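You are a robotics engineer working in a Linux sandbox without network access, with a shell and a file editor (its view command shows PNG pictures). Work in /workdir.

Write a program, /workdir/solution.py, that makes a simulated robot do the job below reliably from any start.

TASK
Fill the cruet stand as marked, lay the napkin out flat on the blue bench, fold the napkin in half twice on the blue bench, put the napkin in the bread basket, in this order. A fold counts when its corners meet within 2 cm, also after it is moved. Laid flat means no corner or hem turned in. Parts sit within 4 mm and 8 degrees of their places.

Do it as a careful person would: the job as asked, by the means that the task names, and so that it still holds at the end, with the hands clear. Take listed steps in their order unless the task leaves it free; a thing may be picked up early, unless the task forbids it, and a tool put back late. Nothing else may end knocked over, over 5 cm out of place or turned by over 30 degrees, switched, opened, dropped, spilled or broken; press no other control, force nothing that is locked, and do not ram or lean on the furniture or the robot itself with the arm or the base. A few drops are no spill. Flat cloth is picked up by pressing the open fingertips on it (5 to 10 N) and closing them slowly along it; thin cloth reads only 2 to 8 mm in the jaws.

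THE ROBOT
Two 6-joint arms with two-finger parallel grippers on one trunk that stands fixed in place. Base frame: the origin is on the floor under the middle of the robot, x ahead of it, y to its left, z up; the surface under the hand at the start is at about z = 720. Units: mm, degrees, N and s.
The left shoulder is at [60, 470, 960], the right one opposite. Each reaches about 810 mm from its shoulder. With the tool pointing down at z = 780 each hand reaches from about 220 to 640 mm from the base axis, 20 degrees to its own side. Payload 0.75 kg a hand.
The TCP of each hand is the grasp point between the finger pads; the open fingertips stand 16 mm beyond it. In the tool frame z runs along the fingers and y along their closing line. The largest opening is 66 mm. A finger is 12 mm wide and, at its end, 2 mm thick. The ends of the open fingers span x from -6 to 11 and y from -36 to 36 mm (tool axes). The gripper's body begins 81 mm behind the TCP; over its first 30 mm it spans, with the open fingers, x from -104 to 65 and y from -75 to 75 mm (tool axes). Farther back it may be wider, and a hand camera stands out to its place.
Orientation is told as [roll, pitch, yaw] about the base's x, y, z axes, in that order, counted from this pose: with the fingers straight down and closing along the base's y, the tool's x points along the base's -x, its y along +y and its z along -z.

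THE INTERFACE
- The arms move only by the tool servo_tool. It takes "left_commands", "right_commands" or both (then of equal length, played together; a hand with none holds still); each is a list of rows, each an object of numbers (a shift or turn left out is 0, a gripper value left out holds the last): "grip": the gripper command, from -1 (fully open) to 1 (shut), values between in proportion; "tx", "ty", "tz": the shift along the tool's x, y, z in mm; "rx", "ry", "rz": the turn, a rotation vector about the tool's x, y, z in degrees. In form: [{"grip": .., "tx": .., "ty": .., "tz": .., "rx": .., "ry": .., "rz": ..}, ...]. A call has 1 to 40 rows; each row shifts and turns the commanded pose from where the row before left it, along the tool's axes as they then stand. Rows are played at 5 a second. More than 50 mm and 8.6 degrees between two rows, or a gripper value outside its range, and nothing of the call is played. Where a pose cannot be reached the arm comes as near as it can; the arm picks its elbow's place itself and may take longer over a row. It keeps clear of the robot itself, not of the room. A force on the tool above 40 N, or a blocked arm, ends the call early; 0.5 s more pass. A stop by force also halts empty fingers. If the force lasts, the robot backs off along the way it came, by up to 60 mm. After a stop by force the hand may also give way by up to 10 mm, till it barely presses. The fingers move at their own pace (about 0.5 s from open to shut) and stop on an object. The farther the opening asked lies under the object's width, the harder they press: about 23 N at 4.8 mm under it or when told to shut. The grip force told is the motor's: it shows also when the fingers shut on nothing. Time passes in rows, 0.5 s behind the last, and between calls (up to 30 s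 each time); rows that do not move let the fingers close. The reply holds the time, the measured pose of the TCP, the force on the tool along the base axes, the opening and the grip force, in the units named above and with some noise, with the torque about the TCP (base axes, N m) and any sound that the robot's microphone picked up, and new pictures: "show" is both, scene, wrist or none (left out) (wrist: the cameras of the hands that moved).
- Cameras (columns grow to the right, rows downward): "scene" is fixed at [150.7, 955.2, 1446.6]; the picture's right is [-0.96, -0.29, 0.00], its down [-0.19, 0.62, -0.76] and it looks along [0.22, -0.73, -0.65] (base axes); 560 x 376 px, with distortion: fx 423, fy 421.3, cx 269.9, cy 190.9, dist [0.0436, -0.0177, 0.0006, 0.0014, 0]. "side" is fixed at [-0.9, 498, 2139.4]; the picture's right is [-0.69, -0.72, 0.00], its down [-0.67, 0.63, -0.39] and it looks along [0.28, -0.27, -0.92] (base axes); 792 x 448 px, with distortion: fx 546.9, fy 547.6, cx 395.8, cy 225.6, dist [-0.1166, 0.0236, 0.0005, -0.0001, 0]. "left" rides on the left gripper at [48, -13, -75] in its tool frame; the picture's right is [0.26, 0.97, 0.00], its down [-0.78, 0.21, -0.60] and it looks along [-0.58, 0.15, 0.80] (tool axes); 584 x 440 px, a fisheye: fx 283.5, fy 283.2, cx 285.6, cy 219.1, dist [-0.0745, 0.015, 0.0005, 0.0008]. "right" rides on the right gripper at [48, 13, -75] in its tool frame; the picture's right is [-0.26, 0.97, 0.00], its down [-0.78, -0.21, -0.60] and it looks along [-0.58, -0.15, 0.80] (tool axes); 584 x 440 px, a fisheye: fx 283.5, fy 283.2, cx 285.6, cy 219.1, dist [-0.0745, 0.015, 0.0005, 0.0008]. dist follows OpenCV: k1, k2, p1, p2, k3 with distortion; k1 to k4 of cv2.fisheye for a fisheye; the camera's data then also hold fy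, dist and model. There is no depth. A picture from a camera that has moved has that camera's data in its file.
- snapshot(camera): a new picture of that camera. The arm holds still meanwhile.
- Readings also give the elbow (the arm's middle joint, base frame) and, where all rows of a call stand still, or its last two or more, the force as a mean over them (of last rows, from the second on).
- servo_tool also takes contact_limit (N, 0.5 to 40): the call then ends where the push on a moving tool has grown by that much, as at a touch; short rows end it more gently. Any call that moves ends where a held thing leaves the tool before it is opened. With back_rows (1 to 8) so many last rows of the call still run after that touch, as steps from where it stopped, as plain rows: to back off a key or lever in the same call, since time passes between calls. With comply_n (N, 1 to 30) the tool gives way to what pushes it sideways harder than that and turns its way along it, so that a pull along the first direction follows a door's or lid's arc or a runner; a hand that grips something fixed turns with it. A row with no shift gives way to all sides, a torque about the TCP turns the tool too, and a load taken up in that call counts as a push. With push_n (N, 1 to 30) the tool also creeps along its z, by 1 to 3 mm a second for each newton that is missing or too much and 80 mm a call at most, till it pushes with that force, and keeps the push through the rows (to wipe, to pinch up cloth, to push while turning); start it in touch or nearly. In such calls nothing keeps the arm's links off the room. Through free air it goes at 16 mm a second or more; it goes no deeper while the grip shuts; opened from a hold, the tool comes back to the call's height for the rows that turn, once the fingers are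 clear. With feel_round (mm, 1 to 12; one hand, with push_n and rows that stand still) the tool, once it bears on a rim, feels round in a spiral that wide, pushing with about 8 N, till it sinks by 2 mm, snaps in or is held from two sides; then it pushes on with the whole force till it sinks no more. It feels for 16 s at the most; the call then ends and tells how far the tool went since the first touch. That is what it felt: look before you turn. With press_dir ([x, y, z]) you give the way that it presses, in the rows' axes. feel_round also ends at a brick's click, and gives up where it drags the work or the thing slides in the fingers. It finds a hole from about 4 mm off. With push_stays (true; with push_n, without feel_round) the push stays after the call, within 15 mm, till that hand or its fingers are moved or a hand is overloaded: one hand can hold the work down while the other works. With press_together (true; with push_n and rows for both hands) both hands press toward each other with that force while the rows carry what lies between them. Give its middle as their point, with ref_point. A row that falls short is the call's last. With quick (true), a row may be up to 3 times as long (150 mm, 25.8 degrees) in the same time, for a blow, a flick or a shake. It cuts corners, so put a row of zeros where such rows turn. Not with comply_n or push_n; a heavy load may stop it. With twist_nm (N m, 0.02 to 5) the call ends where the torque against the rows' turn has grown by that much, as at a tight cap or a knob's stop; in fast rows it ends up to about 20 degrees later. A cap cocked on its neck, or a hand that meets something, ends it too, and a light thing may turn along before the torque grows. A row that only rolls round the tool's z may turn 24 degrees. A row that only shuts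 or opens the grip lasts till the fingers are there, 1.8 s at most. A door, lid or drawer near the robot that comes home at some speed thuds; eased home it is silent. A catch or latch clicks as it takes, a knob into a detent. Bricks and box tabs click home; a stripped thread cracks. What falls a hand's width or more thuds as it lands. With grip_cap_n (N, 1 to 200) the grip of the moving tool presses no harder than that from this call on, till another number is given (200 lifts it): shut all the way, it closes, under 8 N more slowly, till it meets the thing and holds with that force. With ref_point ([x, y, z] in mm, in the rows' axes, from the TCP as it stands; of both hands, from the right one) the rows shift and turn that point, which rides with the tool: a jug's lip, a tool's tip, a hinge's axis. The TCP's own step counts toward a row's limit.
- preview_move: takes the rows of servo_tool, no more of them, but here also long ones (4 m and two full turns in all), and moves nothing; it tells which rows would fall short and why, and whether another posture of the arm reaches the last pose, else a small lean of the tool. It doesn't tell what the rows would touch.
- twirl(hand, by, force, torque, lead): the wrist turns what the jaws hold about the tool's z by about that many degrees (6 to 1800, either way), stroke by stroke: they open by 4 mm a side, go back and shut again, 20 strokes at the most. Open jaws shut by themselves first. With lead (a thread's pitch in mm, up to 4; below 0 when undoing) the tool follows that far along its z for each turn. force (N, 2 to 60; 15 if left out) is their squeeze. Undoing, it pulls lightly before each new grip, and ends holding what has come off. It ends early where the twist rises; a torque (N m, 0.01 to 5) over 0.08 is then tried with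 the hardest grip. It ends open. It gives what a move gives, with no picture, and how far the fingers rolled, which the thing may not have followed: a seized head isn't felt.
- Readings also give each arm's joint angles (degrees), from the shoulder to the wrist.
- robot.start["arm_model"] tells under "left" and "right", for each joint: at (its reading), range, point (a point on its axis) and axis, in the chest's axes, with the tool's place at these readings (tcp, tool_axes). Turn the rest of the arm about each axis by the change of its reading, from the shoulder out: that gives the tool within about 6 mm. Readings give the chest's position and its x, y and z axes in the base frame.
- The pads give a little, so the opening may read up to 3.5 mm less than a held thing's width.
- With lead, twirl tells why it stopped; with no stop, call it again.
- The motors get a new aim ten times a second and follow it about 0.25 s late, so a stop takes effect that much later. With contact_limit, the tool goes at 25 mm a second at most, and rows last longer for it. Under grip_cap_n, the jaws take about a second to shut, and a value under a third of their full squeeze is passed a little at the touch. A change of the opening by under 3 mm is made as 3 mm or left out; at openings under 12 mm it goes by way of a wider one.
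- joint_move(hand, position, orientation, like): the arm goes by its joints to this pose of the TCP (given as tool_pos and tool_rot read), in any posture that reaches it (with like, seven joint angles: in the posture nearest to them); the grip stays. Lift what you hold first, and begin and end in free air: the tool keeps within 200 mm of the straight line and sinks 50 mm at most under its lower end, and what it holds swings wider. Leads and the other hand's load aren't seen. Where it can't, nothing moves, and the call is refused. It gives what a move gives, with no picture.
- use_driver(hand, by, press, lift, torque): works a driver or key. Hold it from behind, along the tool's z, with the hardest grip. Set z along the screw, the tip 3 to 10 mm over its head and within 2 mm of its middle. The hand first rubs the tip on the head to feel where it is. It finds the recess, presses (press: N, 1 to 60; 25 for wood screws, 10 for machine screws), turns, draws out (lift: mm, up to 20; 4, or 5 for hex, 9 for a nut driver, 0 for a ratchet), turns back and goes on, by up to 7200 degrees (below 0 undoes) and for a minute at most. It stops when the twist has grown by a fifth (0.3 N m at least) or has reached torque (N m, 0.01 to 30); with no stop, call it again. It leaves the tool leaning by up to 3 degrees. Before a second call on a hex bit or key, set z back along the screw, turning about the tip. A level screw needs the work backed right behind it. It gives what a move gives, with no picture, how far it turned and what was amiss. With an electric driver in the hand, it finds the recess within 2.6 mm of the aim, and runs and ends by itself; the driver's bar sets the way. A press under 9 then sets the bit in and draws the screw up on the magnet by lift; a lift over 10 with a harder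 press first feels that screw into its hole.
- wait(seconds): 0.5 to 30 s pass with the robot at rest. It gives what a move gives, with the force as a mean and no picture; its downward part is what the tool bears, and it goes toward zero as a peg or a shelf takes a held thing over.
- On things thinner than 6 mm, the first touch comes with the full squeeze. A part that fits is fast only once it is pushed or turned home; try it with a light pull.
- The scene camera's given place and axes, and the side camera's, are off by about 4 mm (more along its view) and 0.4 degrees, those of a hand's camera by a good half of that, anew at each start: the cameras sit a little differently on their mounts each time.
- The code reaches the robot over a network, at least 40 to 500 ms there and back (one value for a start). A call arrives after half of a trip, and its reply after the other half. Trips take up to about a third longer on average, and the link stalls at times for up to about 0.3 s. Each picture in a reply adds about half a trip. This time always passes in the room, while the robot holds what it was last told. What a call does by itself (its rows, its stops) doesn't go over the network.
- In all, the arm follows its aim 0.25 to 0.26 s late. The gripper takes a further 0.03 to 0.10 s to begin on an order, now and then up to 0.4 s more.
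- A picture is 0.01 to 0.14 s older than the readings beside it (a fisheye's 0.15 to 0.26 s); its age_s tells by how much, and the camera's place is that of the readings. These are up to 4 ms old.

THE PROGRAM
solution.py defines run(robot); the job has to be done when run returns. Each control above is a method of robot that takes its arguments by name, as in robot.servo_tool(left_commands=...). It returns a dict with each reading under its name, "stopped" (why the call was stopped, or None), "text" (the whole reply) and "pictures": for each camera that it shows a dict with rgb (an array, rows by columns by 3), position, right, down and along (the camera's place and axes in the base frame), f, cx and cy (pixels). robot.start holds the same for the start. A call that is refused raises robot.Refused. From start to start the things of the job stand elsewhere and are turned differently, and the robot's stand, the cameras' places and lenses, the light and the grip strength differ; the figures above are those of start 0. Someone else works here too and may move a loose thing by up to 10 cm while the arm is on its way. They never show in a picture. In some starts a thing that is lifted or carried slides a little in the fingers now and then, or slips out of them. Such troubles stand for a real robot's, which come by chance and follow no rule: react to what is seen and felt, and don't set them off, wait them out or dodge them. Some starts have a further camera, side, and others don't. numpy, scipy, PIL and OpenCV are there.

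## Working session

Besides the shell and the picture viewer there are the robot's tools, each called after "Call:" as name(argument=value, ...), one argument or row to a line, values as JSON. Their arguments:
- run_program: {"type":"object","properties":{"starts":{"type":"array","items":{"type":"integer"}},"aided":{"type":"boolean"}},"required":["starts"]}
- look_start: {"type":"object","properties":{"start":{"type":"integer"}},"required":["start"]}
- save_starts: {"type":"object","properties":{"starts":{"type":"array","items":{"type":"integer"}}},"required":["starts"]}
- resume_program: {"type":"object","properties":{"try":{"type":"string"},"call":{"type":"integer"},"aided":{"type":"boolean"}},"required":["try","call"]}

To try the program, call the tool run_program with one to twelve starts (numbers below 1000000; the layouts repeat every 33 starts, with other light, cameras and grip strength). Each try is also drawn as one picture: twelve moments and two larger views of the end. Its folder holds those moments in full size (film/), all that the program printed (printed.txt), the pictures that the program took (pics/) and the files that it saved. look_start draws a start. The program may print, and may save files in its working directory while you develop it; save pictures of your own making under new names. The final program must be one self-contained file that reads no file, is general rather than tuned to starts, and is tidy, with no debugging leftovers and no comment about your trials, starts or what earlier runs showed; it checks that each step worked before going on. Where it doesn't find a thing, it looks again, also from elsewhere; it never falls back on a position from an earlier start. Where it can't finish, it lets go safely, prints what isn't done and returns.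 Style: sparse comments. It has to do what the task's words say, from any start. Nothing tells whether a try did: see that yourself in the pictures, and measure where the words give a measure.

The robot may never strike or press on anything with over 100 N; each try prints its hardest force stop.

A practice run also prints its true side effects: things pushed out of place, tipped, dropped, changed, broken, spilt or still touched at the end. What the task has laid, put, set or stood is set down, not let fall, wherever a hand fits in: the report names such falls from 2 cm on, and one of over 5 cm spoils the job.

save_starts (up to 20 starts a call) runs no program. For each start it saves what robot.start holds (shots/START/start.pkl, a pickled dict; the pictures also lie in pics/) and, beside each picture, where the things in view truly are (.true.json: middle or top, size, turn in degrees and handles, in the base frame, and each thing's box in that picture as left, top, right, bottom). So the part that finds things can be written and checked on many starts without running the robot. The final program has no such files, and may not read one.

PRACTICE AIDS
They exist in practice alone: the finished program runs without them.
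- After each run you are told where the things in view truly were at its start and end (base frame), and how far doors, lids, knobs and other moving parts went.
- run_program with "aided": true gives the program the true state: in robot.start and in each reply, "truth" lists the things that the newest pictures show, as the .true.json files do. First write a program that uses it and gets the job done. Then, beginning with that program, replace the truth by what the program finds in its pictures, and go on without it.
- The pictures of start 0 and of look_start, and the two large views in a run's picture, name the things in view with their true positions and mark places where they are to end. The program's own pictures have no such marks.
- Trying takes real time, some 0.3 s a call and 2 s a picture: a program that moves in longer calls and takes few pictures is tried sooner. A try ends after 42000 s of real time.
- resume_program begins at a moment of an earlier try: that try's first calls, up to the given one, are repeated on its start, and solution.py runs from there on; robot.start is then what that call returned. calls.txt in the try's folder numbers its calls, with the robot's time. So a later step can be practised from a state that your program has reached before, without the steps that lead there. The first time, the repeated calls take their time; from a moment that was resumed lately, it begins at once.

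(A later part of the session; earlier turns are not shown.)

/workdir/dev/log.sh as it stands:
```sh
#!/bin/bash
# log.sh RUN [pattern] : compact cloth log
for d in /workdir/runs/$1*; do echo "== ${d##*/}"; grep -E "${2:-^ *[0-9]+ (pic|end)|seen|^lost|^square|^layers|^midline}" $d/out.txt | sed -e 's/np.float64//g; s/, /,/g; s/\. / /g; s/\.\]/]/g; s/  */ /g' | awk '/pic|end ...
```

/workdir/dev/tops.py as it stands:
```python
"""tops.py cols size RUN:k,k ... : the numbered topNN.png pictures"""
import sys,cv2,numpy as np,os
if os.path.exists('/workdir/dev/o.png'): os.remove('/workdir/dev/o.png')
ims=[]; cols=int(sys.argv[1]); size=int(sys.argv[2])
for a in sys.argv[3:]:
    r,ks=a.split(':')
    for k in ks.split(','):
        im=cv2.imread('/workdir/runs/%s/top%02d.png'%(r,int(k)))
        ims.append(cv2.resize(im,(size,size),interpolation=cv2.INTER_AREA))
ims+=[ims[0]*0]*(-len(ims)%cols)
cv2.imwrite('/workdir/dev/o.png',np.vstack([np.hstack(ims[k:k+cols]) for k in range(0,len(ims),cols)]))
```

```bash
cd /workdir; for s in 29 31 32; do bash dev/log.sh 102_start$s '^ *[0-9]+ pic|seen|^lost|^spread|^trail|^unfurl|^smooth|^under|^tunnels|^clamp|^layers|mishap|^span' | sed -e 's/\[\[[^ ]*\]\] //; s/\[(\[.*)\]//' | cut -c1-170; done
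```

```text
== 102_start29

 467 pic0 0.17 top 60 gaps [74,67] | seen 0.166 [103 195 82 212] [12 26 11 5] [19 12] [21,16,32,10]  |trail [353 -67] 0.38 right 0 45.0
 513 pic1 0.21 top 40 gaps [62,81,62,81] | seen 0.221 [122 217 147 161] [25 13 17 18] [20 20] [37,52,25,35]  |trail [486 -63] 0.28 right 0 45.0 |lost None [0.0]
 549 pic2 0.21 top 36 gaps [56,79,55,79] | seen 0.220 [123 224 153 149] [24 16 19 17] [20 19] [40,53,25,106]  |trail [558 -21] 0.32 right 0 66
 607 pic3 0.34 top 35 gaps [93] | seen 0.353 [242 106 180 395] [29 16 12 31] [15 20] [36,16,33,18]  |spread  -1 45.0 |span 329.0 [2.1,2.7]
 671 pic4 0.45 top 31 gaps [30] | seen 0.460 [314 324 509 58] [30 4 26 81] [12 11] [21,15,33,18]  |spread  1 45.0 |span 244.0 [2.4,2.0]
 722 pic5 0.9 top 22 -4.6 307 303 | seen 0.933 [319 305 331 323] 2.6 [15 5 1 12] [11 7] [24,14,16,11]  |smooth 1.0 35 15
 742 pic6 0.91 top 17 -4.1 308 307 | seen 0.942 [321 312 334 318] 2.6 [14 7 6 12] [10 5] [22,14,10,14]  |smooth -1.0 35 9
 760 pic7 0.94 top 15 -3.6 315 310 | seen 0.982 [324 323 336 328] 2.0 [16 6 0 9] [11 5] [26,12,9,13]  |unfurl [ 319 -146] 26 right 0 0
 787 pic8 0.94 top 15 -3.9 315 308 | seen 0.983 [324 323 336 328] 2.2 [16 5 0 8] [12 5] [28,14,12,14]  |smooth 1.0 35 7
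 811 pic9 0.96 top 12 -2.9 315 312 | seen 0.995 [326 338 335 320] 2.1 [16 7 4 8] [12 6] [36,13,14,16]  |spread  -1 FLIP 45.0 |span 269.0 [1.9,2.2]
 865 pic10 0.78 top 18 gaps [] | seen 0.798 [266 327 263 334] [ 6 18 9 6] [14 6] [20,44,15,14]  |unfurl [ 576 -127] 44 right -12 0
 891 pic11 0.78 top 21 gaps [] | seen 0.802 [268 326 262 335] [6 6 8 6] [6 8] [22,18,12,16]  |spread  1 45.0 |span 264.0 [1.8,2.4]
 946 pic12 0.94 top 13 -0.5 312 322 | seen 0.979 [325 330 322 331] 0.4 [5 9 9 5] [9 5] [19,13,17,12] 
 997 pic13 fold1 0.48 top 15 gaps [8,20] | seen 0.490 [335 161 336 158] [7 4 1 1] [6 4] [17,13,12,13] [158 163] |tunnels 42.0 6.5 |clamp [1.8,2.2] |under [(0.0),(0.0)]
1078 pic20 fold2 0.25 top 25 gaps [8,31,27,31,35,39] | seen 0.256 [169 165 167 170] [ 5 12 1 3] [13 6] [14,10,17,13]  |clamp [4.7] |clamp 2.8 |layers 2.8 0.78095238095238
1175 pic27 fold2 0.25 top 25 gaps [4,21,18,36,38,42] | seen 0.255 [167 177 173 153] [ 2 11 14 4] [13 7] [15,20,16,13]  |clamp [2.8] |clamp 3.2 |layers 3.2 0.2714285714285
1273 pic34 stowed 0.33 top 56 gaps [8,28] | seen 0.287 [205 236 185 169] [ 2 15 50 12] [59 16] [12,13,18,9]  |trail [ 465 -309] 0.64 right 0 45.0
1322 pic35 0.42 top 30 gaps [36] | seen 0.436 [141 323 182 281] [21 16 10 7] [17 9] [47,18,14,12]  |spread  -1 45.0 |span 266.0 [3.2,1.8]
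1381 pic36 0.34 top 28 gaps [38] | seen 0.346 [120 249 152 343] [ 9 3 1 11] [14 20] [19,19,13,14]  |trail [ 273 -168] 0.01 right -90 45.0
1428 pic37 0.29 top 35 gaps [82] | seen 0.300 [217 199 180 156] [12 19 13 10] [13 16] [19,25,19,13]  |spread  -1 45.0 |span 285.0 [2.8,2.1]
1490 pic38 0.46 top 48 gaps [12] | seen 0.480 [152 223 249 332] [ 5 12 2 7] [13 19] [16,19,10,26]  |spread  1 45.0 |lost None [0.0,3.1]
1523 pic39 0.43 top 53 gaps [58] | seen 0.442 [119 277 259 275] [14 17 14 19] [14 17] [71,43,9,55]  |spread  -1 66 |span 269.0 [2.5,2.1]
1590 pic40 0.42 top 38 gaps [84] | seen 0.453 [115 233 245 374] [13 9 0 10] [17 16] [19,68,10,18]  |spread  1 45.0 |span 261.0 [2.1,3.0]
1648 pic41 0.89 top 14 0.6 303 326 | seen 0.922 [305 330 302 331] -1.1 [4 2 4 5] [ 5 10] [13,13,14,13]  |smooth 1.0 35 3
1672 pic42 0.91 top 14 1.1 308 325 | seen 0.940 [315 332 305 328] -0.9 [5 6 5 6] [5 7] [14,27,13,14]  |smooth -1.0 35 4
1692 pic43 0.94 top 12 0.7 316 326 | seen 0.974 [323 325 321 335] -0.8 [4 1 5 5] [4 5] [14,14,12,13]  |smooth 1.0 35 6
1713 pic44 0.93 top 12 0.8 315 327 | seen 0.967 [318 330 318 332] -0.9 [4 0 5 4] [4 8] [12,13,19,13]  |spread  -1 45.0 |span 265.0 [1.8,1.7]
1769 pic45 0.94 top 12 0.4 321 325 | seen 0.979 [320 327 325 334] -0.0 [4 2 6 1] [4 3] [14,12,10,12] 
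1822 pic46 fold1 0.48 top 20 gaps [9,19] | seen 0.489 [338 169 332 149] [3 9 4 2] [7 4] [13,12,14,16] [153 165] |tunnels 49.0 6.0 |clamp [2.0,2.2] |under [(0.0),(0.0)]
1909 pic53 fold2 0.25 top 23 gaps [8,26,28,26,23,23] | seen 0.257 [167 162 174 170] [ 3 14 12 3] [11 5] [14,37,25,12]  |clamp [2.1] |clamp 3.0 |layers 2.9 0.0 |layers 3.0
2016 pic60 stowed 0.25 top 28 gaps [6,9,12,20,20,23] | seen 0.248 [166 164 166 164] [4 6 7 4] [7 3] [12,8,22,11] 
2069 pic61 stowed 0.25 top 28 gaps [5,9,12,20,19,22] | seen 0.248 [166 164 166 164] [3 7 4 5] [7 3] [12,10,19,12] 

== 102_start31

 459 pic0 0.19 top 62 gaps [54] | seen 0.186 [ 75 195 133 210] [4 4 9 6] [11 14] [21,12,22,14]  |trail [357 -46] 0.53 right 0 45.0
 512 pic1 0.24 top 48 gaps [69,83,91,92] | seen 0.249 [120 231 123 217] [18 31 27 26] [22 21] [65,59,53,15]  |trail [434 -44] 0.65 right 0 45.0 |lost None [0.0]
 555 pic2 0.25 top 48 gaps [77,81,92,93] | seen 0.259 [123 230 125 231] [24 20 26 24] [20 20] [34,37,55,42]  |trail [430 -33] 0.73 right 0 66
 613 pic3 0.34 top 48 gaps [73,44] | seen 0.353 [116 311 146 292] [14 18 40 21] [30 19] [31,22,15,58]  |spread  -1 45.0 |span 238.0 [2.3,2.3]
 679 pic4 0.84 top 17 18.2 295 268 | seen 0.872 [337 323 243 346] 0.4 [12 3 6 9] [8 4] [16,12,16,33]  |unfurl [234 151] 33 left -36 0
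 708 pic5 0.84 top 17 18.1 295 269 | seen 0.875 [337 323 246 344] 0.4 [11 2 7 9] [7 5] [13,11,17,31]  |spread  1 45.0 |span 269.0 [2.0,1.7]
 766 pic6 0.96 top 11 1.5 320 330 | seen 0.994 [331 338 326 324] 0.8 [ 2 5 9 12] [10 6] [14,15,14,12] 
 824 pic7 fold1 0.47 top 24 gaps [7,4] | seen 0.481 [336 158 336 155] [5 7 2 1] [5 3] [14,17,19,14] [158 158] |tunnels 44.0 10.0 |clamp [1.7,2.0] |under [(0.0),(0.0)]
 921 pic14 fold2 0.25 top 29 gaps [4,11,8,10,7,4] | seen 0.244 [165 155 163 171] [8 3 5 4] [6 4] [19,17,17,14]  |clamp [9.3] |clamp 3.2 |layers 3.2 0.7666666666666667
1031 pic21 fold2 0.25 top 28 gaps [45,19,40,14,36,24] | seen 0.247 [169 168 165 158] [10 9 4 5] [8 4] [31,18,16,14]  |clamp [0.0] |clamp 2.9 |layers 2.9 0.904761904761904
1167 pic28 fold2 0.24 top 32 gaps [35,13,25,22,27,23] | seen 0.243 [148 175 166 163] [ 7 3 10 3] [7 8] [17,18,31,15]  |mishap the napkin could not be carried
1190 pic29 0.24 top 32 gaps [35,13,25,22,27,23] | seen 0.242 [148 175 165 164] [7 2 9 4] [7 8] [16,17,32,17]  |trail [ 550 -113] 0.48 right 0 45.0
1244 pic30 0.27 top 43 gaps [64,98,50,57,60] | seen 0.275 [240 173 215 101] [22 31 16 19] [20 21] [47,43,20,14]  |trail [ 374 -172] 0.61 right 0 45.0
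1304 pic31 0.34 top 30 gaps [9,22] | seen 0.357 [168 358 120 248] [ 6 27 21 14] [22 20] [29,17,31,14]  |spread  -1 45.0 |span 258.0 [3.5,3.2]
1367 pic32 0.44 top 47 gaps [14,95] | seen 0.457 [142 269 205 316] [ 6 15 11 7] [16 17] [19,13,11,9]  |spread  1 45.0 |span 263.0 [2.0,3.2]
1429 pic33 0.41 top 32 gaps [28] | seen 0.422 [ 62 311 266 317] [17 8 16 5] [20 18] [18,40,16,31]  |trail [622 165] 0.48 left 90 45.0
1481 pic34 0.32 top 41 gaps [48] | seen 0.302 [183 285 124 307] [14 7 15 11] [22 20] [28,24,21,150]  |spread  1 45.0 |span 211.0 [2.6,2.0]
1536 pic35 0.72 top 23 gaps [] | seen 0.745 [159 608 339 346] [ 12 165 40 9] [ 15 181] [11,25,18,13]  |spread  -1 45.0 |span 281.0 [2.3,2.0] |lost stopped in row 5 (right
1590 pic36 0.2 top 68 gaps [98,95,72] | seen 0.196 [189 98 200 132] [ 4 13 13 14] [19 25] [16,35,26,73]  |trail [349 53] 0.17 left 0 66
1651 pic37 0.35 top 56 gaps [92] | seen 0.354 [245 267 58 278] [20 14 16 0] [28 18] [12,13,11,17]  |trail [618 291] -0.18 left -90 45.0
1705 pic38 0.44 top 25 gaps [75] | seen 0.452 [233 214 228 343] [ 9 23 17 25] [22 18] [14,13,64,40]  |spread  -1 45.0 |span 266.0 [2.0,2.3]
1768 pic39 0.52 top 26 gaps [98] | seen 0.532 [183 282 228 292] [18 4 1 1] [16 16] [53,12,15,13]  |spread  1 45.0 |span 219.0 [2.9,2.0]
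1829 pic40 0.81 top 34 4.2 288 232 | seen 0.840 [330 299 321 267] [10 3 14 16] [15 8] [19,13,16,14]  |spread  1 45.0 |span 279.0 [10.1,2.0]
1894 pic41 0.94 top 23 -5.6 321 314 | seen 0.972 [328 327 324 325] -2.7 [6 2 8 7] [7 6] [21,12,13,16]  |smooth 1.0 35 5
1917 pic42 0.92 top 24 -6.2 318 313 | seen 0.963 [328 327 321 323] -3.2 [7 5 4 6] [5 7] [21,13,12,16]  |smooth -1.0 35 7
1938 pic43 0.95 top 23 -5.2 323 315 | seen 0.983 [331 321 328 332] -2.4 [8 3 5 7] [6 6] [20,13,10,16]  |smooth 1.0 35 8
1962 pic44 0.94 top 24 -5.9 321 315 | seen 0.975 [331 327 324 325] -2.8 [7 5 5 6] [5 7] [23,14,13,16]  |spread  -1 45.0 |span 274.0 [2.0,2.0]
2029 pic45 0.96 top 22 -2.5 328 322 | seen 1.003 [334 328 327 334] -1.6 [7 3 3 5] [6 7] [13,12,12,14] 
2091 pic46 fold1 0.48 top 22 gaps [19,23] | seen 0.492 [343 154 329 166] [5 9 1 2] [6 4] [10,22,17,14] [165 156] |spread  -1 45.0 |span 26
2147 pic47 0.52 top 23 gaps [85,56] | seen 0.541 [187 337 158 358] [24 11 8 2] [16 21] [35,16,14,14] 
2189 pic48 stowed 0.46 top 31 gaps [57,55] | seen 0.255 [150 243 172 139] [ 0 11 5 11] [10 8] [11,12,9,22] 

== 102_start32

 537 pic0 0.17 top 61 gaps [79,81] | seen 0.175 [110 185 91 199] [17 18 12 3] [16 17] [44,23,19,23]  |trail [332 27] 0.19 left 0 45.0
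 587 pic1 0.45 top 38 gaps [] | seen 0.457 [139 416 269 211] [31 30 18 28] [26 19] [86,71,11,32]  |spread  -1 45.0 |span 262.0 [2.3,1.7]
 648 pic2 0.66 top 31 gaps [93] | seen 0.682 [155 288 316 360] [ 0 6 7 13] [18 19] [19,20,17,17]  |spread  1 45.0 |span 259.0 [2.0,2.3]
 701 pic3 0.96 top 14 -2.1 316 324 | seen 0.987 [336 338 318 322] -0.7 [16 8 7 8] [12 6] [24,18,19,15]  |smooth 1.0 35 0
 722 pic4 0.95 top 14 -2.5 317 323 | seen 0.987 [337 333 319 325] -0.6 [8 9 6 7] [10 6] [10,19,21,15] 
 773 pic5 fold1 0.5 top 18 gaps [7,29] | seen 0.507 [334 165 335 166] [ 6 10 1 3] [7 5] [16,19,13,13] [165 165] |tunnels 46.0 5.5 |clamp [0.0,2.0] |under [(0.842857142857
 840 pic12 fold1 0.49 top 18 gaps [3,29] | seen 0.505 [329 165 339 165] [1 9 1 3] [6 4] [10,21,12,10] [165 165] |tunnels 41.0 9.5 |clamp [0.0,1.7] |under [(0.890476190476
 909 pic19 fold1 0.5 top 18 gaps [3,29] | seen 0.505 [328 166 340 165] [2 8 1 3] [6 5] [12,19,12,12] [163 165] |tunnels 34.0 10.5 |clamp [0.0,1.7] |under [(0.961904761904
 973 pic26 fold1 0.48 top 24 gaps [17,28] | seen 0.500 [325 167 340 162] [ 7 10 2 10] [8 4] [24,19,12,13] [163 166] |spread  -1 45.0 |span 
1026 pic27 0.47 top 19 gaps [6,28] | seen 0.497 [163 344 165 324] [ 8 7 7 10] [10 5] [12,12,14,10]  |spread  1 45.0 |span 258.0 [2.6,2.0]
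1079 pic28 0.47 top 26 gaps [13,36] | seen 0.495 [173 335 153 336] [13 7 18 11] [14 5] [14,17,34,14]  |trail [ 646 -161] 0.59 right -90 45.0
1127 pic29 0.37 top 51 gaps [45] | seen 0.352 [128 259 214 226] [14 25 23 20] [17 16] [66,24,21,43]  |spread  -1 45.0 |span 231.0 [2.6,2.6]
1188 pic30 0.61 top 40 gaps [] | seen 0.645 [291 293 239 302] [12 13 20 93] [66 13] [18,19,22,20]  |spread  1 45.0 |span 208.0 [2.0,2.6]
1245 pic31 0.9 top 15 -3.7 306 310 | seen 0.936 [321 321 318 321] -1.9 [ 5 15 9 14] [11 9] [11,31,17,24]  |unfurl [ 636 -150] 31 right -24 0
1269 pic32 0.9 top 15 -4.0 305 309 | seen 0.932 [320 318 318 322] -1.9 [ 6 15 9 14] [11 9] [12,32,20,23]  |spread  1 FLIP 45.0 |span 259.0 [2.0,2.0]
1326 pic33 0.65 top 23 gaps [] | seen 0.668 [246 347 200 313] [12 8 7 7] [11 15] [27,14,15,24]  |unfurl [ 282 -106] 27 right 0 0
1354 pic34 0.65 top 23 gaps [] | seen 0.666 [245 346 201 312] [6 8 7 7] [11 15] [19,14,14,24]  |trail [ 277 -116] 0.74 right -90 45.0
1407 pic35 0.44 top 31 gaps [] | seen 0.469 [123 405 265 218] [ 6 22 23 16] [12 12] [73,34,28,21]  |spread  1 45.0 |span 276.0 [2.6,8.2]
1468 pic36 0.44 top 25 gaps [85] | seen 0.461 [ 93 361 292 229] [9 3 7 7] [12 31] [95,14,13,10]  |spread  -1 45.0 |span 268.0 [2.0,2.0]
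1534 pic37 0.53 top 32 gaps [82] | seen 0.549 [437 2 333 354] [18 20 18 16] [10 16] [20,16,19,13]  |trail [ 215 -173] 0.07 right -90 45.0
1584 pic38 0.29 top 44 gaps [81,36] | seen 0.303 [216 130 161 292] [20 8 14 11] [11 12] [26,39,21,21]  |spread  -1 45.0 |span 212.0 [2.3,3.0]
1639 pic39 0.48 top 33 gaps [73] | seen 0.488 [266 210 172 296] [3 4 8 5] [ 9 15] [17,11,16,45]  |spread  1 45.0 |span 270.0 [2.0,2.0]
1702 pic40 0.41 top 34 gaps [] | seen 0.408 [266 368 377 30] [20 7 30 43] [21 47] [48,13,17,90]  |spread  -1 45.0 |span 237.0 [3.0,4.0]
1767 pic41 0.77 top 21 gaps [] | seen 0.800 [208 314 322 342] [12 7 14 20] [14 29] [14,21,13,17]  |spread  1 45.0 |span 246.0 [1.7,2.0]
1822 pic42 0.88 top 20 -5.9 298 318 | seen 0.912 [298 326 311 329] 1.6 [5 6 3 6] [8 5] [13,15,13,14]  |smooth 1.0 35 5
1844 pic43 0.89 top 14 -5.1 311 313 | seen 0.926 [309 325 312 327] 2.3 [5 6 4 5] [ 8 12] [13,16,25,13]  |smooth -1.0 35 5
1864 pic44 0.93 top 14 -4.7 315 317 | seen 0.963 [318 322 327 333] 1.8 [ 4 6 14 5] [10 5] [13,15,26,13]  |unfurl [669 144] 26 left -42 0
1891 pic45 0.93 top 14 -4.9 316 318 | seen 0.960 [317 320 327 333] 1.9 [3 5 6 5] [6 5] [12,17,13,13]  |smooth 1.0 24 8
1914 pic46 0.93 top 14 -5.2 315 321 | seen 0.962 [315 331 323 329] 1.6 [3 7 3 4] [6 7] [12,17,12,13]  |spread  -1 45.0 |span 274.0 [2.0,1.7]
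1972 pic47 0.92 top 14 -4.2 306 319 | seen 0.966 [310 326 331 335] 0.9 [10 6 8 11] [8 6] [16,18,12,13] 
2025 pic48 stowed 0.92 top 14 -4.2 306 319 | seen 0.331 [206 281 224 136] [18 9 14 10] [11 11] [13,13,11,128] 
```

```bash
cd /workdir/dev; python3 tops.py 4 400 102_start32:5,6,8,10 102_start31:14,15,16,17,18,19,20,21; grep -n -A14 'pic14' ../runs/102_start31/out.txt | cut -c1-200
```

```text
147: 921 pic14 fold2 [[590, -65, 2], [592, -61, 2], [589, -53, 2], [590, -55, 6]] 0.25 top 29 gaps [4, 11, 8, 10, 7, 4]
148-   seen 0.244 [165. 155. 163. 171.]  [8. 3. 5. 4.] [6. 4.] [19, 17, 17, 14] 
149-clamp [9.3]
150-hem [ 1.5  1.   2.5  3.   3.5  4.5  7.5 11.5]
151- 977 under [[590, -65, 3], [591, -62, 1], [588, -54, 1], [588, -55, 7]] 0.21 top 76 gaps [3, 11, 8, 10, 9, 6]
152- 985 narrow [[584, -65, 1], [582, -63, 1], [580, -56, 1], [577, -60, 6]] 0.21 top 46 gaps [2, 9, 7, 9, 7, 7]
153-clamp 3.2
154- 995 clamped [[611, -27, 38], [617, -33, 10], [605, -38, 4], [596, -31, 42]] 0.23 top 42 gaps [29, 36, 14, 16, 38, 39]
155-layers 3.2 0.7666666666666667
156-1012 lifted [[571, 16, 115], [586, -18, 69], [613, -36, 10], [556, 6, 115]] 0.22 top 115 gaps [59, 67, 18, 59]
157-1031 pic21 fold2 [[626, -48, 1], [583, -34, 2], [623, -30, 8], [614, -53, 8]] 0.25 top 28 gaps [45, 19, 40, 14, 36, 24]
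158-   seen 0.247 [169. 168. 165. 158.]  [10.  9.  4.  5.] [8. 4.] [31, 18, 16, 14] 
159-OFF left 1058.9 [458.3 -36.9 761.6  52.   -0.  -85.4] [ 1.8  7.2  6.9 -0.1  0.2  0.4] 1 left joints allow a turn about the tool's z of: [180.0, -160.0]
160-OFF left 1060.0 [458.3 -36.9 761.6  52.   -0.  -85.4] [ 3.2  0.9 14.8  0.3 -0.8  0.1] 1 left joints allow a turn about the tool's z of: [180.0, -160.0]
161-clamp [0.0]
```

View /workdir/dev/o.png

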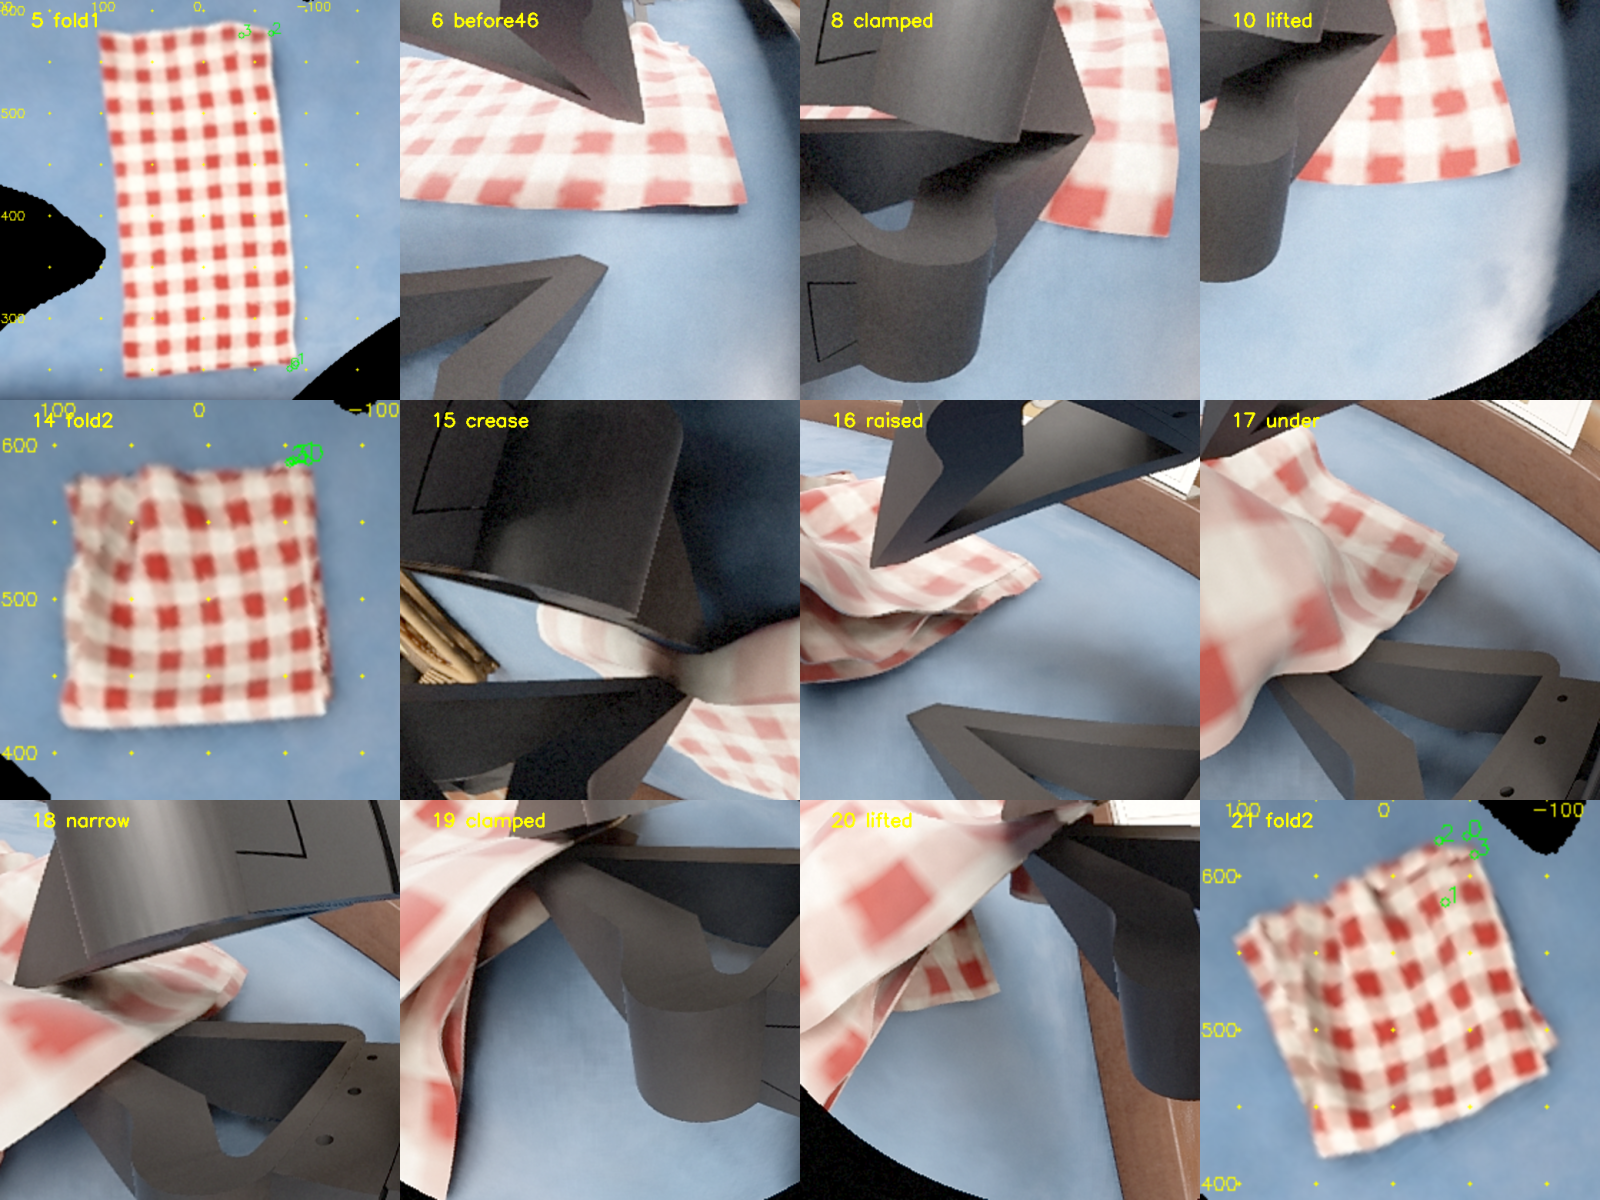

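```bash
cd /workdir; for s in 24 25 29 31 32; do echo == $s; grep -E -B6 'pic[0-9]+ fold1' runs/102_start$s/out.txt | grep -E 'pic|^midline|^fold|^pinch|^\[' | sed -e 's/np.float64//g; s/array//g; s/, /,/g; s/  */ /g' | cut -c1-170; done; ls runs | awk -F_ '{print $1}' | uniq -c | tail -30 | tr '\n' ' '; head -c 1500 runs/080*/printed.txt
```

```text
== 24
midline [1.4 0.1] [1.5 1.6]
fold (([409.8, 59.8]),5,([-0.1, 1. ]),60) [(93,0),(93,0)]
pinch [(1.8,([399.7,163.6,723.8])),(7.2,([ 414.2,-140.4, 721.8]))]
[1.8,7.2]
1026 pic19 fold1 [[265,-99,4],[591,-57,8],[586,-63,5],[260,-89,1]] 0.5 top 18 gaps [8,11]
1086 pic26 fold1 [[272,-90,7],[583,-60,9],[577,-66,3],[252,-85,9]] 0.5 top 15 gaps [10,20]
== 25
fold (([409.8, 59.8]),5,([-0.1, 1. ]),60) [(89,0),(89,0)]
pinch [(23.1,([451.3,151. ,719.1])),(19.7,([ 445.5,-150.6, 720.5]))]
[23.1,22.8]
 546 pic5 fold1 [[309,-161,1],[595,-170,1],[607,163,1],[319,172,1]] 0.86 top 23 shear -0.1 287 333
midline [-1.3 1.1] [1.5 1.6]
fold (([409.8, 59.8]),5,([-0.1, 1. ]),60) [(89,0),(89,0)]
pinch [(2.4,([476.1,152.5,720.4])),(2.7,([ 467.6,-149.5, 722. ]))]
[2.4,2.7]
 617 pic7 fold1 [[264,-89,1],[264,-91,2],[592,-47,7],[594,-39,6]] 0.48 top 22 gaps [2,8]
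midline [2.1 1.3] [1.6 1.7]
fold (([409.8, 59.8]),5,([-0.1, 1. ]),60) [(87,0),(87,0)]
pinch [(2.4,([412.5,129.4,719.4])),(2.2,([ 399.3,-176.1, 720.5]))]
[2.4,2.2]
1392 pic38 fold1 [[257,-85,1],[583,-57,10],[600,-33,1],[283,-68,0]] 0.5 top 16 gaps [30,31]
== 29
midline [-5. -0.8] [1.6 1.6]
fold (([409.8, 59.8]),5,([-0.1, 1. ]),60) [(85,0),(85,0)]
pinch [(1.8,([507. ,157.4,721.5])),(1.9,([ 480.2,-143.6, 721.3]))]
[1.8,1.8]
 997 pic13 fold1 [[569,-64,2],[577,-66,2],[244,-75,4],[247,-57,14]] 0.48 top 15 gaps [8,20]
midline [-1.4 -2.1] [1.8 1.7]
fold (([409.8, 59.8]),5,([-0.1, 1. ]),60) [(89,0),(89,0)]
pinch [(2.1,([401.3,143.8,723.2])),(2.5,([ 398.1,-161.4, 721.3]))]
[2.1,2.5]
1822 pic46 fold1 [[574,-61,6],[581,-65,1],[250,-82,1],[251,-76,20]] 0.48 top 20 gaps [9,19]
== 31
fold (([409.8, 59.8]),5,([-0.1, 1. ]),60) [(90,0),(90,0)]
pinch [(2.6,([472.6,148.4,721.5])),(2.9,([ 472.3,-152.3, 720.7]))]
[2.6,2.9]
 824 pic7 fold1 [[264,-94,1],[590,-60,4],[588,-53,5],[262,-90,1]] 0.47 top 24 gaps [7,4]
fold (([409.8, 59.8]),5,([-0.1, 1. ]),60) [(89,0),(89,0)]
pinch [(2.3,([416.1,135.5,719.9])),(2.0,([ 409.9,-168. , 721.2]))]
[2.3,2.0]
2091 pic46 fold1 [[257,-89,7],[270,-75,8],[591,-54,2],[578,-59,20]] 0.48 top 22 gaps [19,23]
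== 32
fold (([409.8, 59.8]),5,([-0.1, 1. ]),60) [(90,0),(90,0)]
pinch [(2.3,([506.6,147.2,723.9])),(2.0,([ 503.7,-150.9, 721. ]))]
[2.3,2.0]
 773 pic5 fold1 [[251,-84,1],[256,-90,2],[578,-66,1],[576,-37,7]] 0.5 top 18 gaps [7,29]
 840 pic12 fold1 [[250,-89,4],[253,-89,4],[571,-71,1],[570,-42,6]] 0.49 top 18 gaps [3,29]
 909 pic19 fold1 [[247,-80,1],[245,-82,2],[565,-75,1],[565,-46,6]] 0.5 top 18 gaps [3,29]
 973 pic26 fold1 [[245,-77,1],[237,-62,2],[555,-81,1],[557,-53,7]] 0.48 top 24 gaps [17,28]
      1 073       1 074       1 075       1 076       1 077       1 078       1 079       1 080       1 081       1 082       1 083       1 084       1 085       1 086       1 087       1 088       1 089       6 090       1 091       1 092       6 093       1 094       1 095       1 096       1 097       1 098       1 099       4 100       1 101       6 102 spare [(15, 11), (10, 11)]
1424 bitten [[282, -81, 1], [284, -81, 1], [582, -61, 4], [585, -61, 1]] 0.46 top 20 gaps [2, 4]
  in -12 [ 0.1  0.3  0.3 -0.4  0.6  0.2]
  in -6 [ 1.2 -0.7  0.3 -0.1  0.5  0.2]
  in 0 [ 2.7  2.5 -0.   3.1 -1.9  0.2]
  in 6 [ 4.4  6.3 -0.1  5.3 -3.6  0.3]
  in 13 [ 4.5  4.   0.1 -0.   0.9  1.9]
  in 24.0 [ 0.  -0.2  3.4 -0.1 -0.   5.4]
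clamp [-3.3  0.7] [1.8, 2.1]
1450 clamped [[261, -79, 14], [267, -78, 26], [581, -61, 4], [584, -61, 1]] 0.48 top 35 gaps [13, 4]
under [np.float64(0.0), np.float64(0.0)]
1467 laid [[579, -42, 27], [570, -57, 25], [580, -63, 4], [583, -63, 1]] 0.24 top 32 gaps [17, 31, 24, 33, 27, 4]
OFF left 1468.6 [538.7  86.6 746.3  44.8  15.9 187.1] [ 6.2  6.1 -0.4  0.1  0.1  1.2] 15 left joints allow a turn about the tool's z of: [320.0, -30.0] / right joints allow a turn about the tool's z of: [20.0, -320.0]
OFF right 1468.6 [ 549.   -54.6  746.3  -44.8   15.9 -178.4] [ 7.1 -7.7 -0.6 -0.1  0.2 -0.9] 10 left joints allow a turn about the tool's z of: [320.0, -30.0] / right joints allow a turn about the tool's z of: [20.0, -320.0]
1483 pic5 fold2 [[588, -54, 9], [575, -65, 4], [581, -62, 4], [583, -63, 1]] 0.25 top 19 gaps [17, 11, 6, 13, 8, 3]
   seen 0.251 [160. 168. 166. 170.] 1.2 [3. 8. 6. 3.] [6. 6.]
1499 bitten [[557, -60, 6], [557, -65, 2], [569, -65, 5], [572, -65, 1]] 0.24 top 23 gaps [6, 13, 12, 16, 15, 5]
  in -12 [ 1.   0.  -0.2]
  in -6 [ 2.5  0.2 -0.2]
  in 0 [3.  1.2 4.1]
  in 6 [ 1.4 -0.1  1.4]
  in 13 [0.1 0.9 1.6
```

```bash
cd /workdir; cat dev/parts/10_base.py | sed -n 95,398p
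```

```text
        self.focal = np.array([picture["f"], picture.get("fy", picture["f"])], float)
        self.middle = np.array([picture["cx"], picture["cy"]], float)
        self.dist = np.array(picture.get("dist", np.zeros(5)), float)
        self.fisheye = picture.get("model") == "fisheye"
        axes = np.array([picture["right"], picture["down"], picture["along"]], float).T
        self.told = np.array(picture["position"], float), Rotation.from_matrix(axes).as_matrix()
        self.arm = arm
        self.position, self.axes = self.told
        if arm:
            self.joints, self.width = arm.joints.copy(), arm.width
            self.told_tool = arm.forward(self.joints)
            self.update()

    def pose_with(self, errors):
        p0, r0 = self.told_tool
        p1, r1 = self.arm.frame(self.joints, errors)
        return (p1 + r1 @ (r0.T @ (self.told[0] - p0) + errors[6:9]),
                r1 @ turn(errors[9:12]) @ r0.T @ self.told[1])

    def update(self):
        if self.arm:
            self.position, self.axes = self.pose_with(self.arm.errors)
            self.tool = self.arm.frame(self.joints)
        return self

    def project(self, points, pose=None):
        position, axes = pose or (self.position, self.axes)
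        local = (np.asarray(points, float) - position) @ axes
        xy, z, k = local[..., :2], local[..., 2:], self.dist
        if self.fisheye:
            radius = norm(xy)[..., None] + 1e-9
            angle = np.minimum(np.arctan2(radius, z), 1.6)
            s = angle ** 2
            flat = xy / radius * angle * (1 + s * (k[0] + s * (k[1] + s * (k[2] + s * k[3]))))
        else:
            xy = np.clip(xy / np.maximum(z, 1), -1.6, 1.6)
            s = np.sum(xy ** 2, -1, keepdims=True)
            flat = (xy * (1 + s * (k[0] + s * (k[1] + s * k[4])))
                    + 2 * xy.prod(-1, keepdims=True) * k[[2, 3]] + (s + 2 * xy ** 2) * k[[3, 2]])
        return flat * self.focal + self.middle

    def rays(self, pixels):
        flat = (np.asarray(pixels, float) - self.middle) / self.focal
        k, seen = self.dist, norm(flat)[..., None] + 1e-9
        true = seen
        for _ in range(8):
            s = true ** 2
            true = seen / (1 + s * (k[0] + s * (k[1] + (s * (k[2] + s * k[3]) if self.fisheye else 0))))
        angle = true if self.fisheye else np.arctan(true)
        return np.concatenate([flat / seen * np.sin(angle), np.cos(angle)], -1) @ self.axes.T

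    def on_plane(self, pixels, z):
        rays = self.rays(pixels)
        return self.position + rays * ((z - self.position[2]) / np.minimum(rays[..., 2:], -1e-3))


def sample(image, pixels, border=0):
    grid = np.asarray(pixels, np.float32)
    shape = grid.shape[:-1]
    count = int(np.prod(shape))
    flat = np.zeros((-(-count // 1024) * 1024, 2), np.float32)
    flat[:count] = grid.reshape(-1, 2)
    values = cv2.remap(image, flat.reshape(-1, 1024, 2), None, cv2.INTER_LINEAR, borderValue=(border,) * 4)
    return values.reshape((-1,) + image.shape[2:])[:count].reshape(shape + image.shape[2:])


def disc(radius):
    return cv2.getStructuringElement(cv2.MORPH_ELLIPSE, (2 * int(radius) + 1,) * 2)


class Grid:
    """A level raster: rows run along x, columns along y."""

    def __init__(self, low, high, step):
        self.low, self.step = np.array(low, float), step
        self.shape = tuple(np.ceil((np.array(high) - self.low) / step).astype(int))
        self.points = self.point(np.stack(np.indices(self.shape), -1))

    def point(self, cell):
        return self.low + np.asarray(cell) * self.step

    def cell(self, point):
        return (np.asarray(point)[..., :2] - self.low) / self.step

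    def read(self, image, points, border=0):
        return sample(image, self.cell(points)[..., ::-1], border)


# ---------------------------------------------------------------- arms

class Arm:
    """Poses are true ones, as [x, y, z, roll, pitch, yaw] with the yaw not wrapped."""

    def __init__(self, start, name):
        self.name, self.side = name, 1 if name == "left" else -1
        model, used = start["arm_model"][name], [0, 1, 3, 4, 5, 6]
        points = np.array(model["point"])[used] + start["chest position"]
        self.shoulder = points[1]
        self.upper, self.fore = norm(points[2] - points[1]), norm(points[4] - points[2])
        self.hand = norm(np.array(model["tcp"]) + start["chest position"] - points[4])
        self.crank = np.degrees(np.arccos(self.fore / self.upper))
        self.limits = np.array(model["range"])[used]
        self.errors = np.zeros(15)  # joint zeros, the camera's shift and turn on its mount, the shoulder's shift
        self.grip = -1.0
        self.read(start)
        self.command = self.joints - self.lag(self.joints)[0]
        self.goal = self.pose()

    def read(self, reply):
        self.force = np.array(reply[self.name + "_force"], float)
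        self.width = reply[self.name + "_grip_width"]
        told = np.array(reply[self.name + "_joint angles"], float)[[0, 1, 3, 4, 5, 6]]
        fine = self.inverse(np.array(reply[self.name + "_tool_pos"]),
                            tool_axes(reply[self.name + "_tool_rot"]), told)[0]
        self.joints = fine if np.abs(fine - told).max() < 0.5 else told

    def forward(self, q):
        base = about_z(-self.side * q[0])
        fore = base @ about_y(q[1] + q[2])
        axes = fore @ about_z(-self.side * q[3]) @ about_y(q[4]) @ about_z(-self.side * q[5])
        elbow = self.shoulder + self.upper * (base @ about_y(q[1] + self.crank))[:, 2]
        return elbow + self.fore * fore[:, 2] + self.hand * axes[:, 2], axes

    def inverse(self, position, axes, near):
        """Joint angles for a pose, and how many degrees the elbow is from being stretched."""
        wrist = position - self.hand * axes[:, 2] - self.shoulder
        span, azimuth = norm(wrist), heading(wrist)
        cosine = (span ** 2 - self.upper ** 2 - self.fore ** 2) / (2 * self.upper * self.fore)
        bend = np.arccos(np.clip(cosine, -1, 1))
        lift = np.degrees(np.arctan2(norm(wrist[:2]), wrist[2])
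                          - np.arctan2(self.fore * np.sin(bend), self.upper + self.fore * np.cos(bend)))
        bend = np.degrees(bend)
        rest = (about_z(azimuth) @ about_y(lift + bend)).T @ axes
        first, last = heading(rest[:, 2]), heading([-rest[2, 0], rest[2, 1]])
        middle = np.degrees(np.arccos(np.clip(rest[2, 2], -1, 1)))
        options = np.array([[-self.side * azimuth, lift - self.crank, bend + self.crank,
                             -self.side * (first + flip), middle * (1 - flip / 90), -self.side * (last + flip)]
                            for flip in (0, 180)])
        options = near + wrap(options - near)
        q = options[np.argmin(np.abs(options - near)[:, 3:].sum(1))]
        return q, bend - 10 if cosine < 1 else -10 - 100 * (cosine - 1)

    def posture(self, pose, most_twist=100):
        """The usual joint angles for a pose, with the wrist bent downward and its roll told by the yaw."""
        roll = self.side * (pose[5] - heading(pose[:2] - self.shoulder[:2]))
        q, spare = self.solve(pose, np.array([0, 0, 90, 0, 80, roll]))
        if wrap(q[4]) < 0 or abs(q[3]) > 60:
            twist = wrap(q[3] + 180 * (wrap(q[4]) < 0))
            q, spare = self.solve(pose, np.array([0, 0, 90, twist, 60, roll - twist]))
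        return q, min(spare, q[4] - 12, most_twist - abs(q[3]))

    def frame(self, joints=None, errors=None):
        errors = self.errors if errors is None else errors
        position, axes = self.forward((self.joints if joints is None else joints) + errors[:6])
        return position + errors[12:], axes

    def solve(self, pose, near):
        """The readings at which the tool truly has this pose, and how many degrees the joints have to spare."""
        q, spare = self.inverse(pose[:3] - self.errors[12:], tool_axes(pose[3:]), near + self.errors[:6])
        # a stretched elbow may come back bent the wrong way
        q = q - self.errors[:6] + max(0, self.crank + 12 - q[2]) * np.array([0, -0.5, 1, 0, -0.5, 0])
        return q, min(spare, (q - self.limits[:, 0]).min(), (self.limits[:, 1] - q).min(), q[2] - self.crank - 10)

    def pose(self, joints=None):
        joints = self.joints if joints is None else joints
        position, axes = self.frame(joints)
        angles = tool_angles(axes)
        expected = self.side * (joints[5] - joints[0])
        angles[2] = expected + wrap(angles[2] - expected)
        return np.r_[position, angles]

    def lag(self, q):
        """How far the soft joints sag from their command, and how far friction lets them trail it."""
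        sines = np.sin(np.radians([q[1] + self.crank, q[1] + q[2], q[1] + q[2] + q[4]]))
        elbow = 3.0 * sines[1] + 0.65 * sines[2]
        shoulder = 5.4 * sines[0] + elbow
        return (np.array([0, 0.2 * shoulder, 0.12 * elbow, 0, 0, 0]),
                np.array([0.18, 0.5 + 0.11 * abs(shoulder), 0.45, 0.15, 0.25, 0.18]))

    def give(self, force):
        """How far a force on the fingers shifts and turns the tool."""
        here, axes = self.frame()
        slopes = np.array([self.frame(self.joints + step)[0] - here for step in np.eye(6)])
        there, bent = self.frame(self.joints + SOFTNESS * (slopes @ force) * 0.0573)
        return np.r_[there - here, wrap(tool_angles(bent) - tool_angles(axes))]

    def drag(self):
        """Where each joint stands in its friction band: 1 when it is being drawn upward, -1 downward."""
        sag, friction = self.lag(self.joints)
        return (self.command + sag - self.joints) / friction

    def assume(self, drag):
        sag, friction = self.lag(self.joints)
        self.command = self.joints - sag + drag * friction

    def rows(self, poses, grips):
        """Servo rows that lead through the poses; with each, its joint command and how the joints then move."""
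        q, drag = self.joints, np.clip(self.drag(), -1, 1)
        position, axes = self.forward(self.command)
        rows, states, run = [], [], np.zeros(6)
        for pose, grip in zip(poses, grips):
            step = self.solve(pose, q)[0] - q
            q, drag = q + step, np.clip(drag + step / 0.06, -1, 1)
            run = np.where(run * step > 0, run, 0) + step
            sag, friction = self.lag(q)
            aim, aim_axes = self.forward(q - sag + drag * friction)
            shift, twist = axes.T @ (aim - position), turn_of(axes.T @ aim_axes)
            shift, twist = shift * min(1, 49.5 / (norm(shift) + 1e-9)), twist * min(1, 8.5 / (norm(twist) + 1e-9))
            position, axes = position + axes @ shift, axes @ turn(twist)
            rows.append(dict(zip(("tx", "ty", "tz", "rx", "ry", "rz", "grip"), map(float, [*shift, *twist, grip]))))
            states.append((self.inverse(position, axes, q)[0], run))
        return rows, states


def grip_for(width):
    return float(np.clip(1 - width / 33.0, -1, 1))


class Rig:
    def __init__(self, robot):
        self.robot = robot
        self.left, self.right = Arm(robot.start, "left"), Arm(robot.start, "right")
        self.arms = [self.left, self.right]
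        self.fixed = [name for name in ("side", "scene") if name in robot.start["pictures"]]
        self.rested = True

    def other(self, arm):
        return self.right if arm is self.left else self.left

    def note(self, reply):
        self.reply, self.rested = reply, False
        for arm in self.arms:
            arm.read(reply)
        return reply["stopped"]

    def play(self, paths, grips=None, pressing=False, **options):
        """Plays equally long lists of poses, one a row; returns why it was stopped, or None."""
        first, count = 0, len(next(iter(paths.values())))
        grips = {arm: np.broadcast_to((grips or {}).get(arm, arm.grip), count) for arm in paths}
        while first < count:
            last = first + int(np.ceil((count - first) / np.ceil((count - first) / 40)))
            commands, states = {}, {}
            for arm, path in paths.items():
                commands[arm.name + "_commands"], states[arm] = arm.rows(path[first:last], grips[arm][first:last])
            stopped = self.note(self.robot.servo_tool(**commands, **options))
            cut = re.search(r"(?:the arm can:|stopped in) row (\d+)", self.reply["text"])
            if cut:
                last = min(last, first + max(1, int(cut[1])))
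            for arm, path in paths.items():
                (arm.command, run), arm.goal = states[arm][last - first - 1], np.array(path[last - 1])
                arm.grip = float(grips[arm][last - 1])
                if stopped or cut and norm(arm.pose()[:3] - arm.goal[:3]) > 12:
                    arm.command, arm.goal = arm.joints - arm.lag(arm.joints)[0], arm.pose()
                elif not pressing:
                    known = np.where(np.abs(run) > 1, np.sign(run), 0)
                    arm.assume(np.clip(arm.drag(), np.where(known > 0, 0.8, -1.2), np.where(known < 0, -0.8, 1.2)))
            # bunched cloth that settles in the jaws is told as lost
            if stopped and not ("left the tool" in stopped and all(1 < arm.width < 12 for arm in paths)):
                return stopped
            if any(norm(arm.goal[:3] - path[last - 1][:3]) > 60 for arm, path in paths.items()):
                return "out of reach"
            first = last
        return None

    def move(self, routes, speed=170, grips=None, **options):
        """Moves the arms together along straight lines through their waypoints."""
        routes = {arm: np.vstack([arm.goal, np.atleast_2d(route)]) for arm, route in routes.items()}
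        paths = {arm: [] for arm in routes}
        for leg in range(len(next(iter(routes.values()))) - 1):
            steps = np.array([route[leg + 1] - route[leg] for route in routes.values()])
            count = int(max(norm(steps[:, :3]).max() / (speed / 5), norm(steps[:, 3:]).max() / 7)) + 1
            for (arm, route), step in zip(routes.items(), steps):
                paths[arm] += [route[leg] + step * (k + 1) / count for k in range(count)]
        return self.play(paths, grips, **options)

    def travel(self, routes, speed=170, grips=None):
        stopped = self.move(routes, speed, grips)
        if stopped:
            raise Mishap("an arm was stopped on its way: " + stopped)

    def settle(self, arms, within=1.0, tries=4):
        for _ in range(tries):
            off = [arm for arm in arms if norm(arm.pose()[:3] - arm.goal[:3]) > within]
            if not off:
                break
            self.play({arm: [arm.goal] for arm in off})

    def set_grip(self, grips, rows=2, **options):
        commands = {}
        for arm, grip in grips.items():
            commands[arm.name + "_commands"] = [{"grip": float(g)} for g in np.linspace(arm.grip, grip, rows + 1)[1:]]
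            arm.grip = grip
        return self.note(self.robot.servo_tool(**commands, **options))

    def wait(self, seconds):
        self.note(self.robot.wait(seconds=seconds))
        self.rested = True

    def look(self, camera):
        arm = camera if isinstance(camera, Arm) else None
        if arm and not self.rested:
            self.wait(0.5)
        name = arm.name if arm else camera
        return View(self.robot.snapshot(camera=name)["pictures"][name], arm)
```

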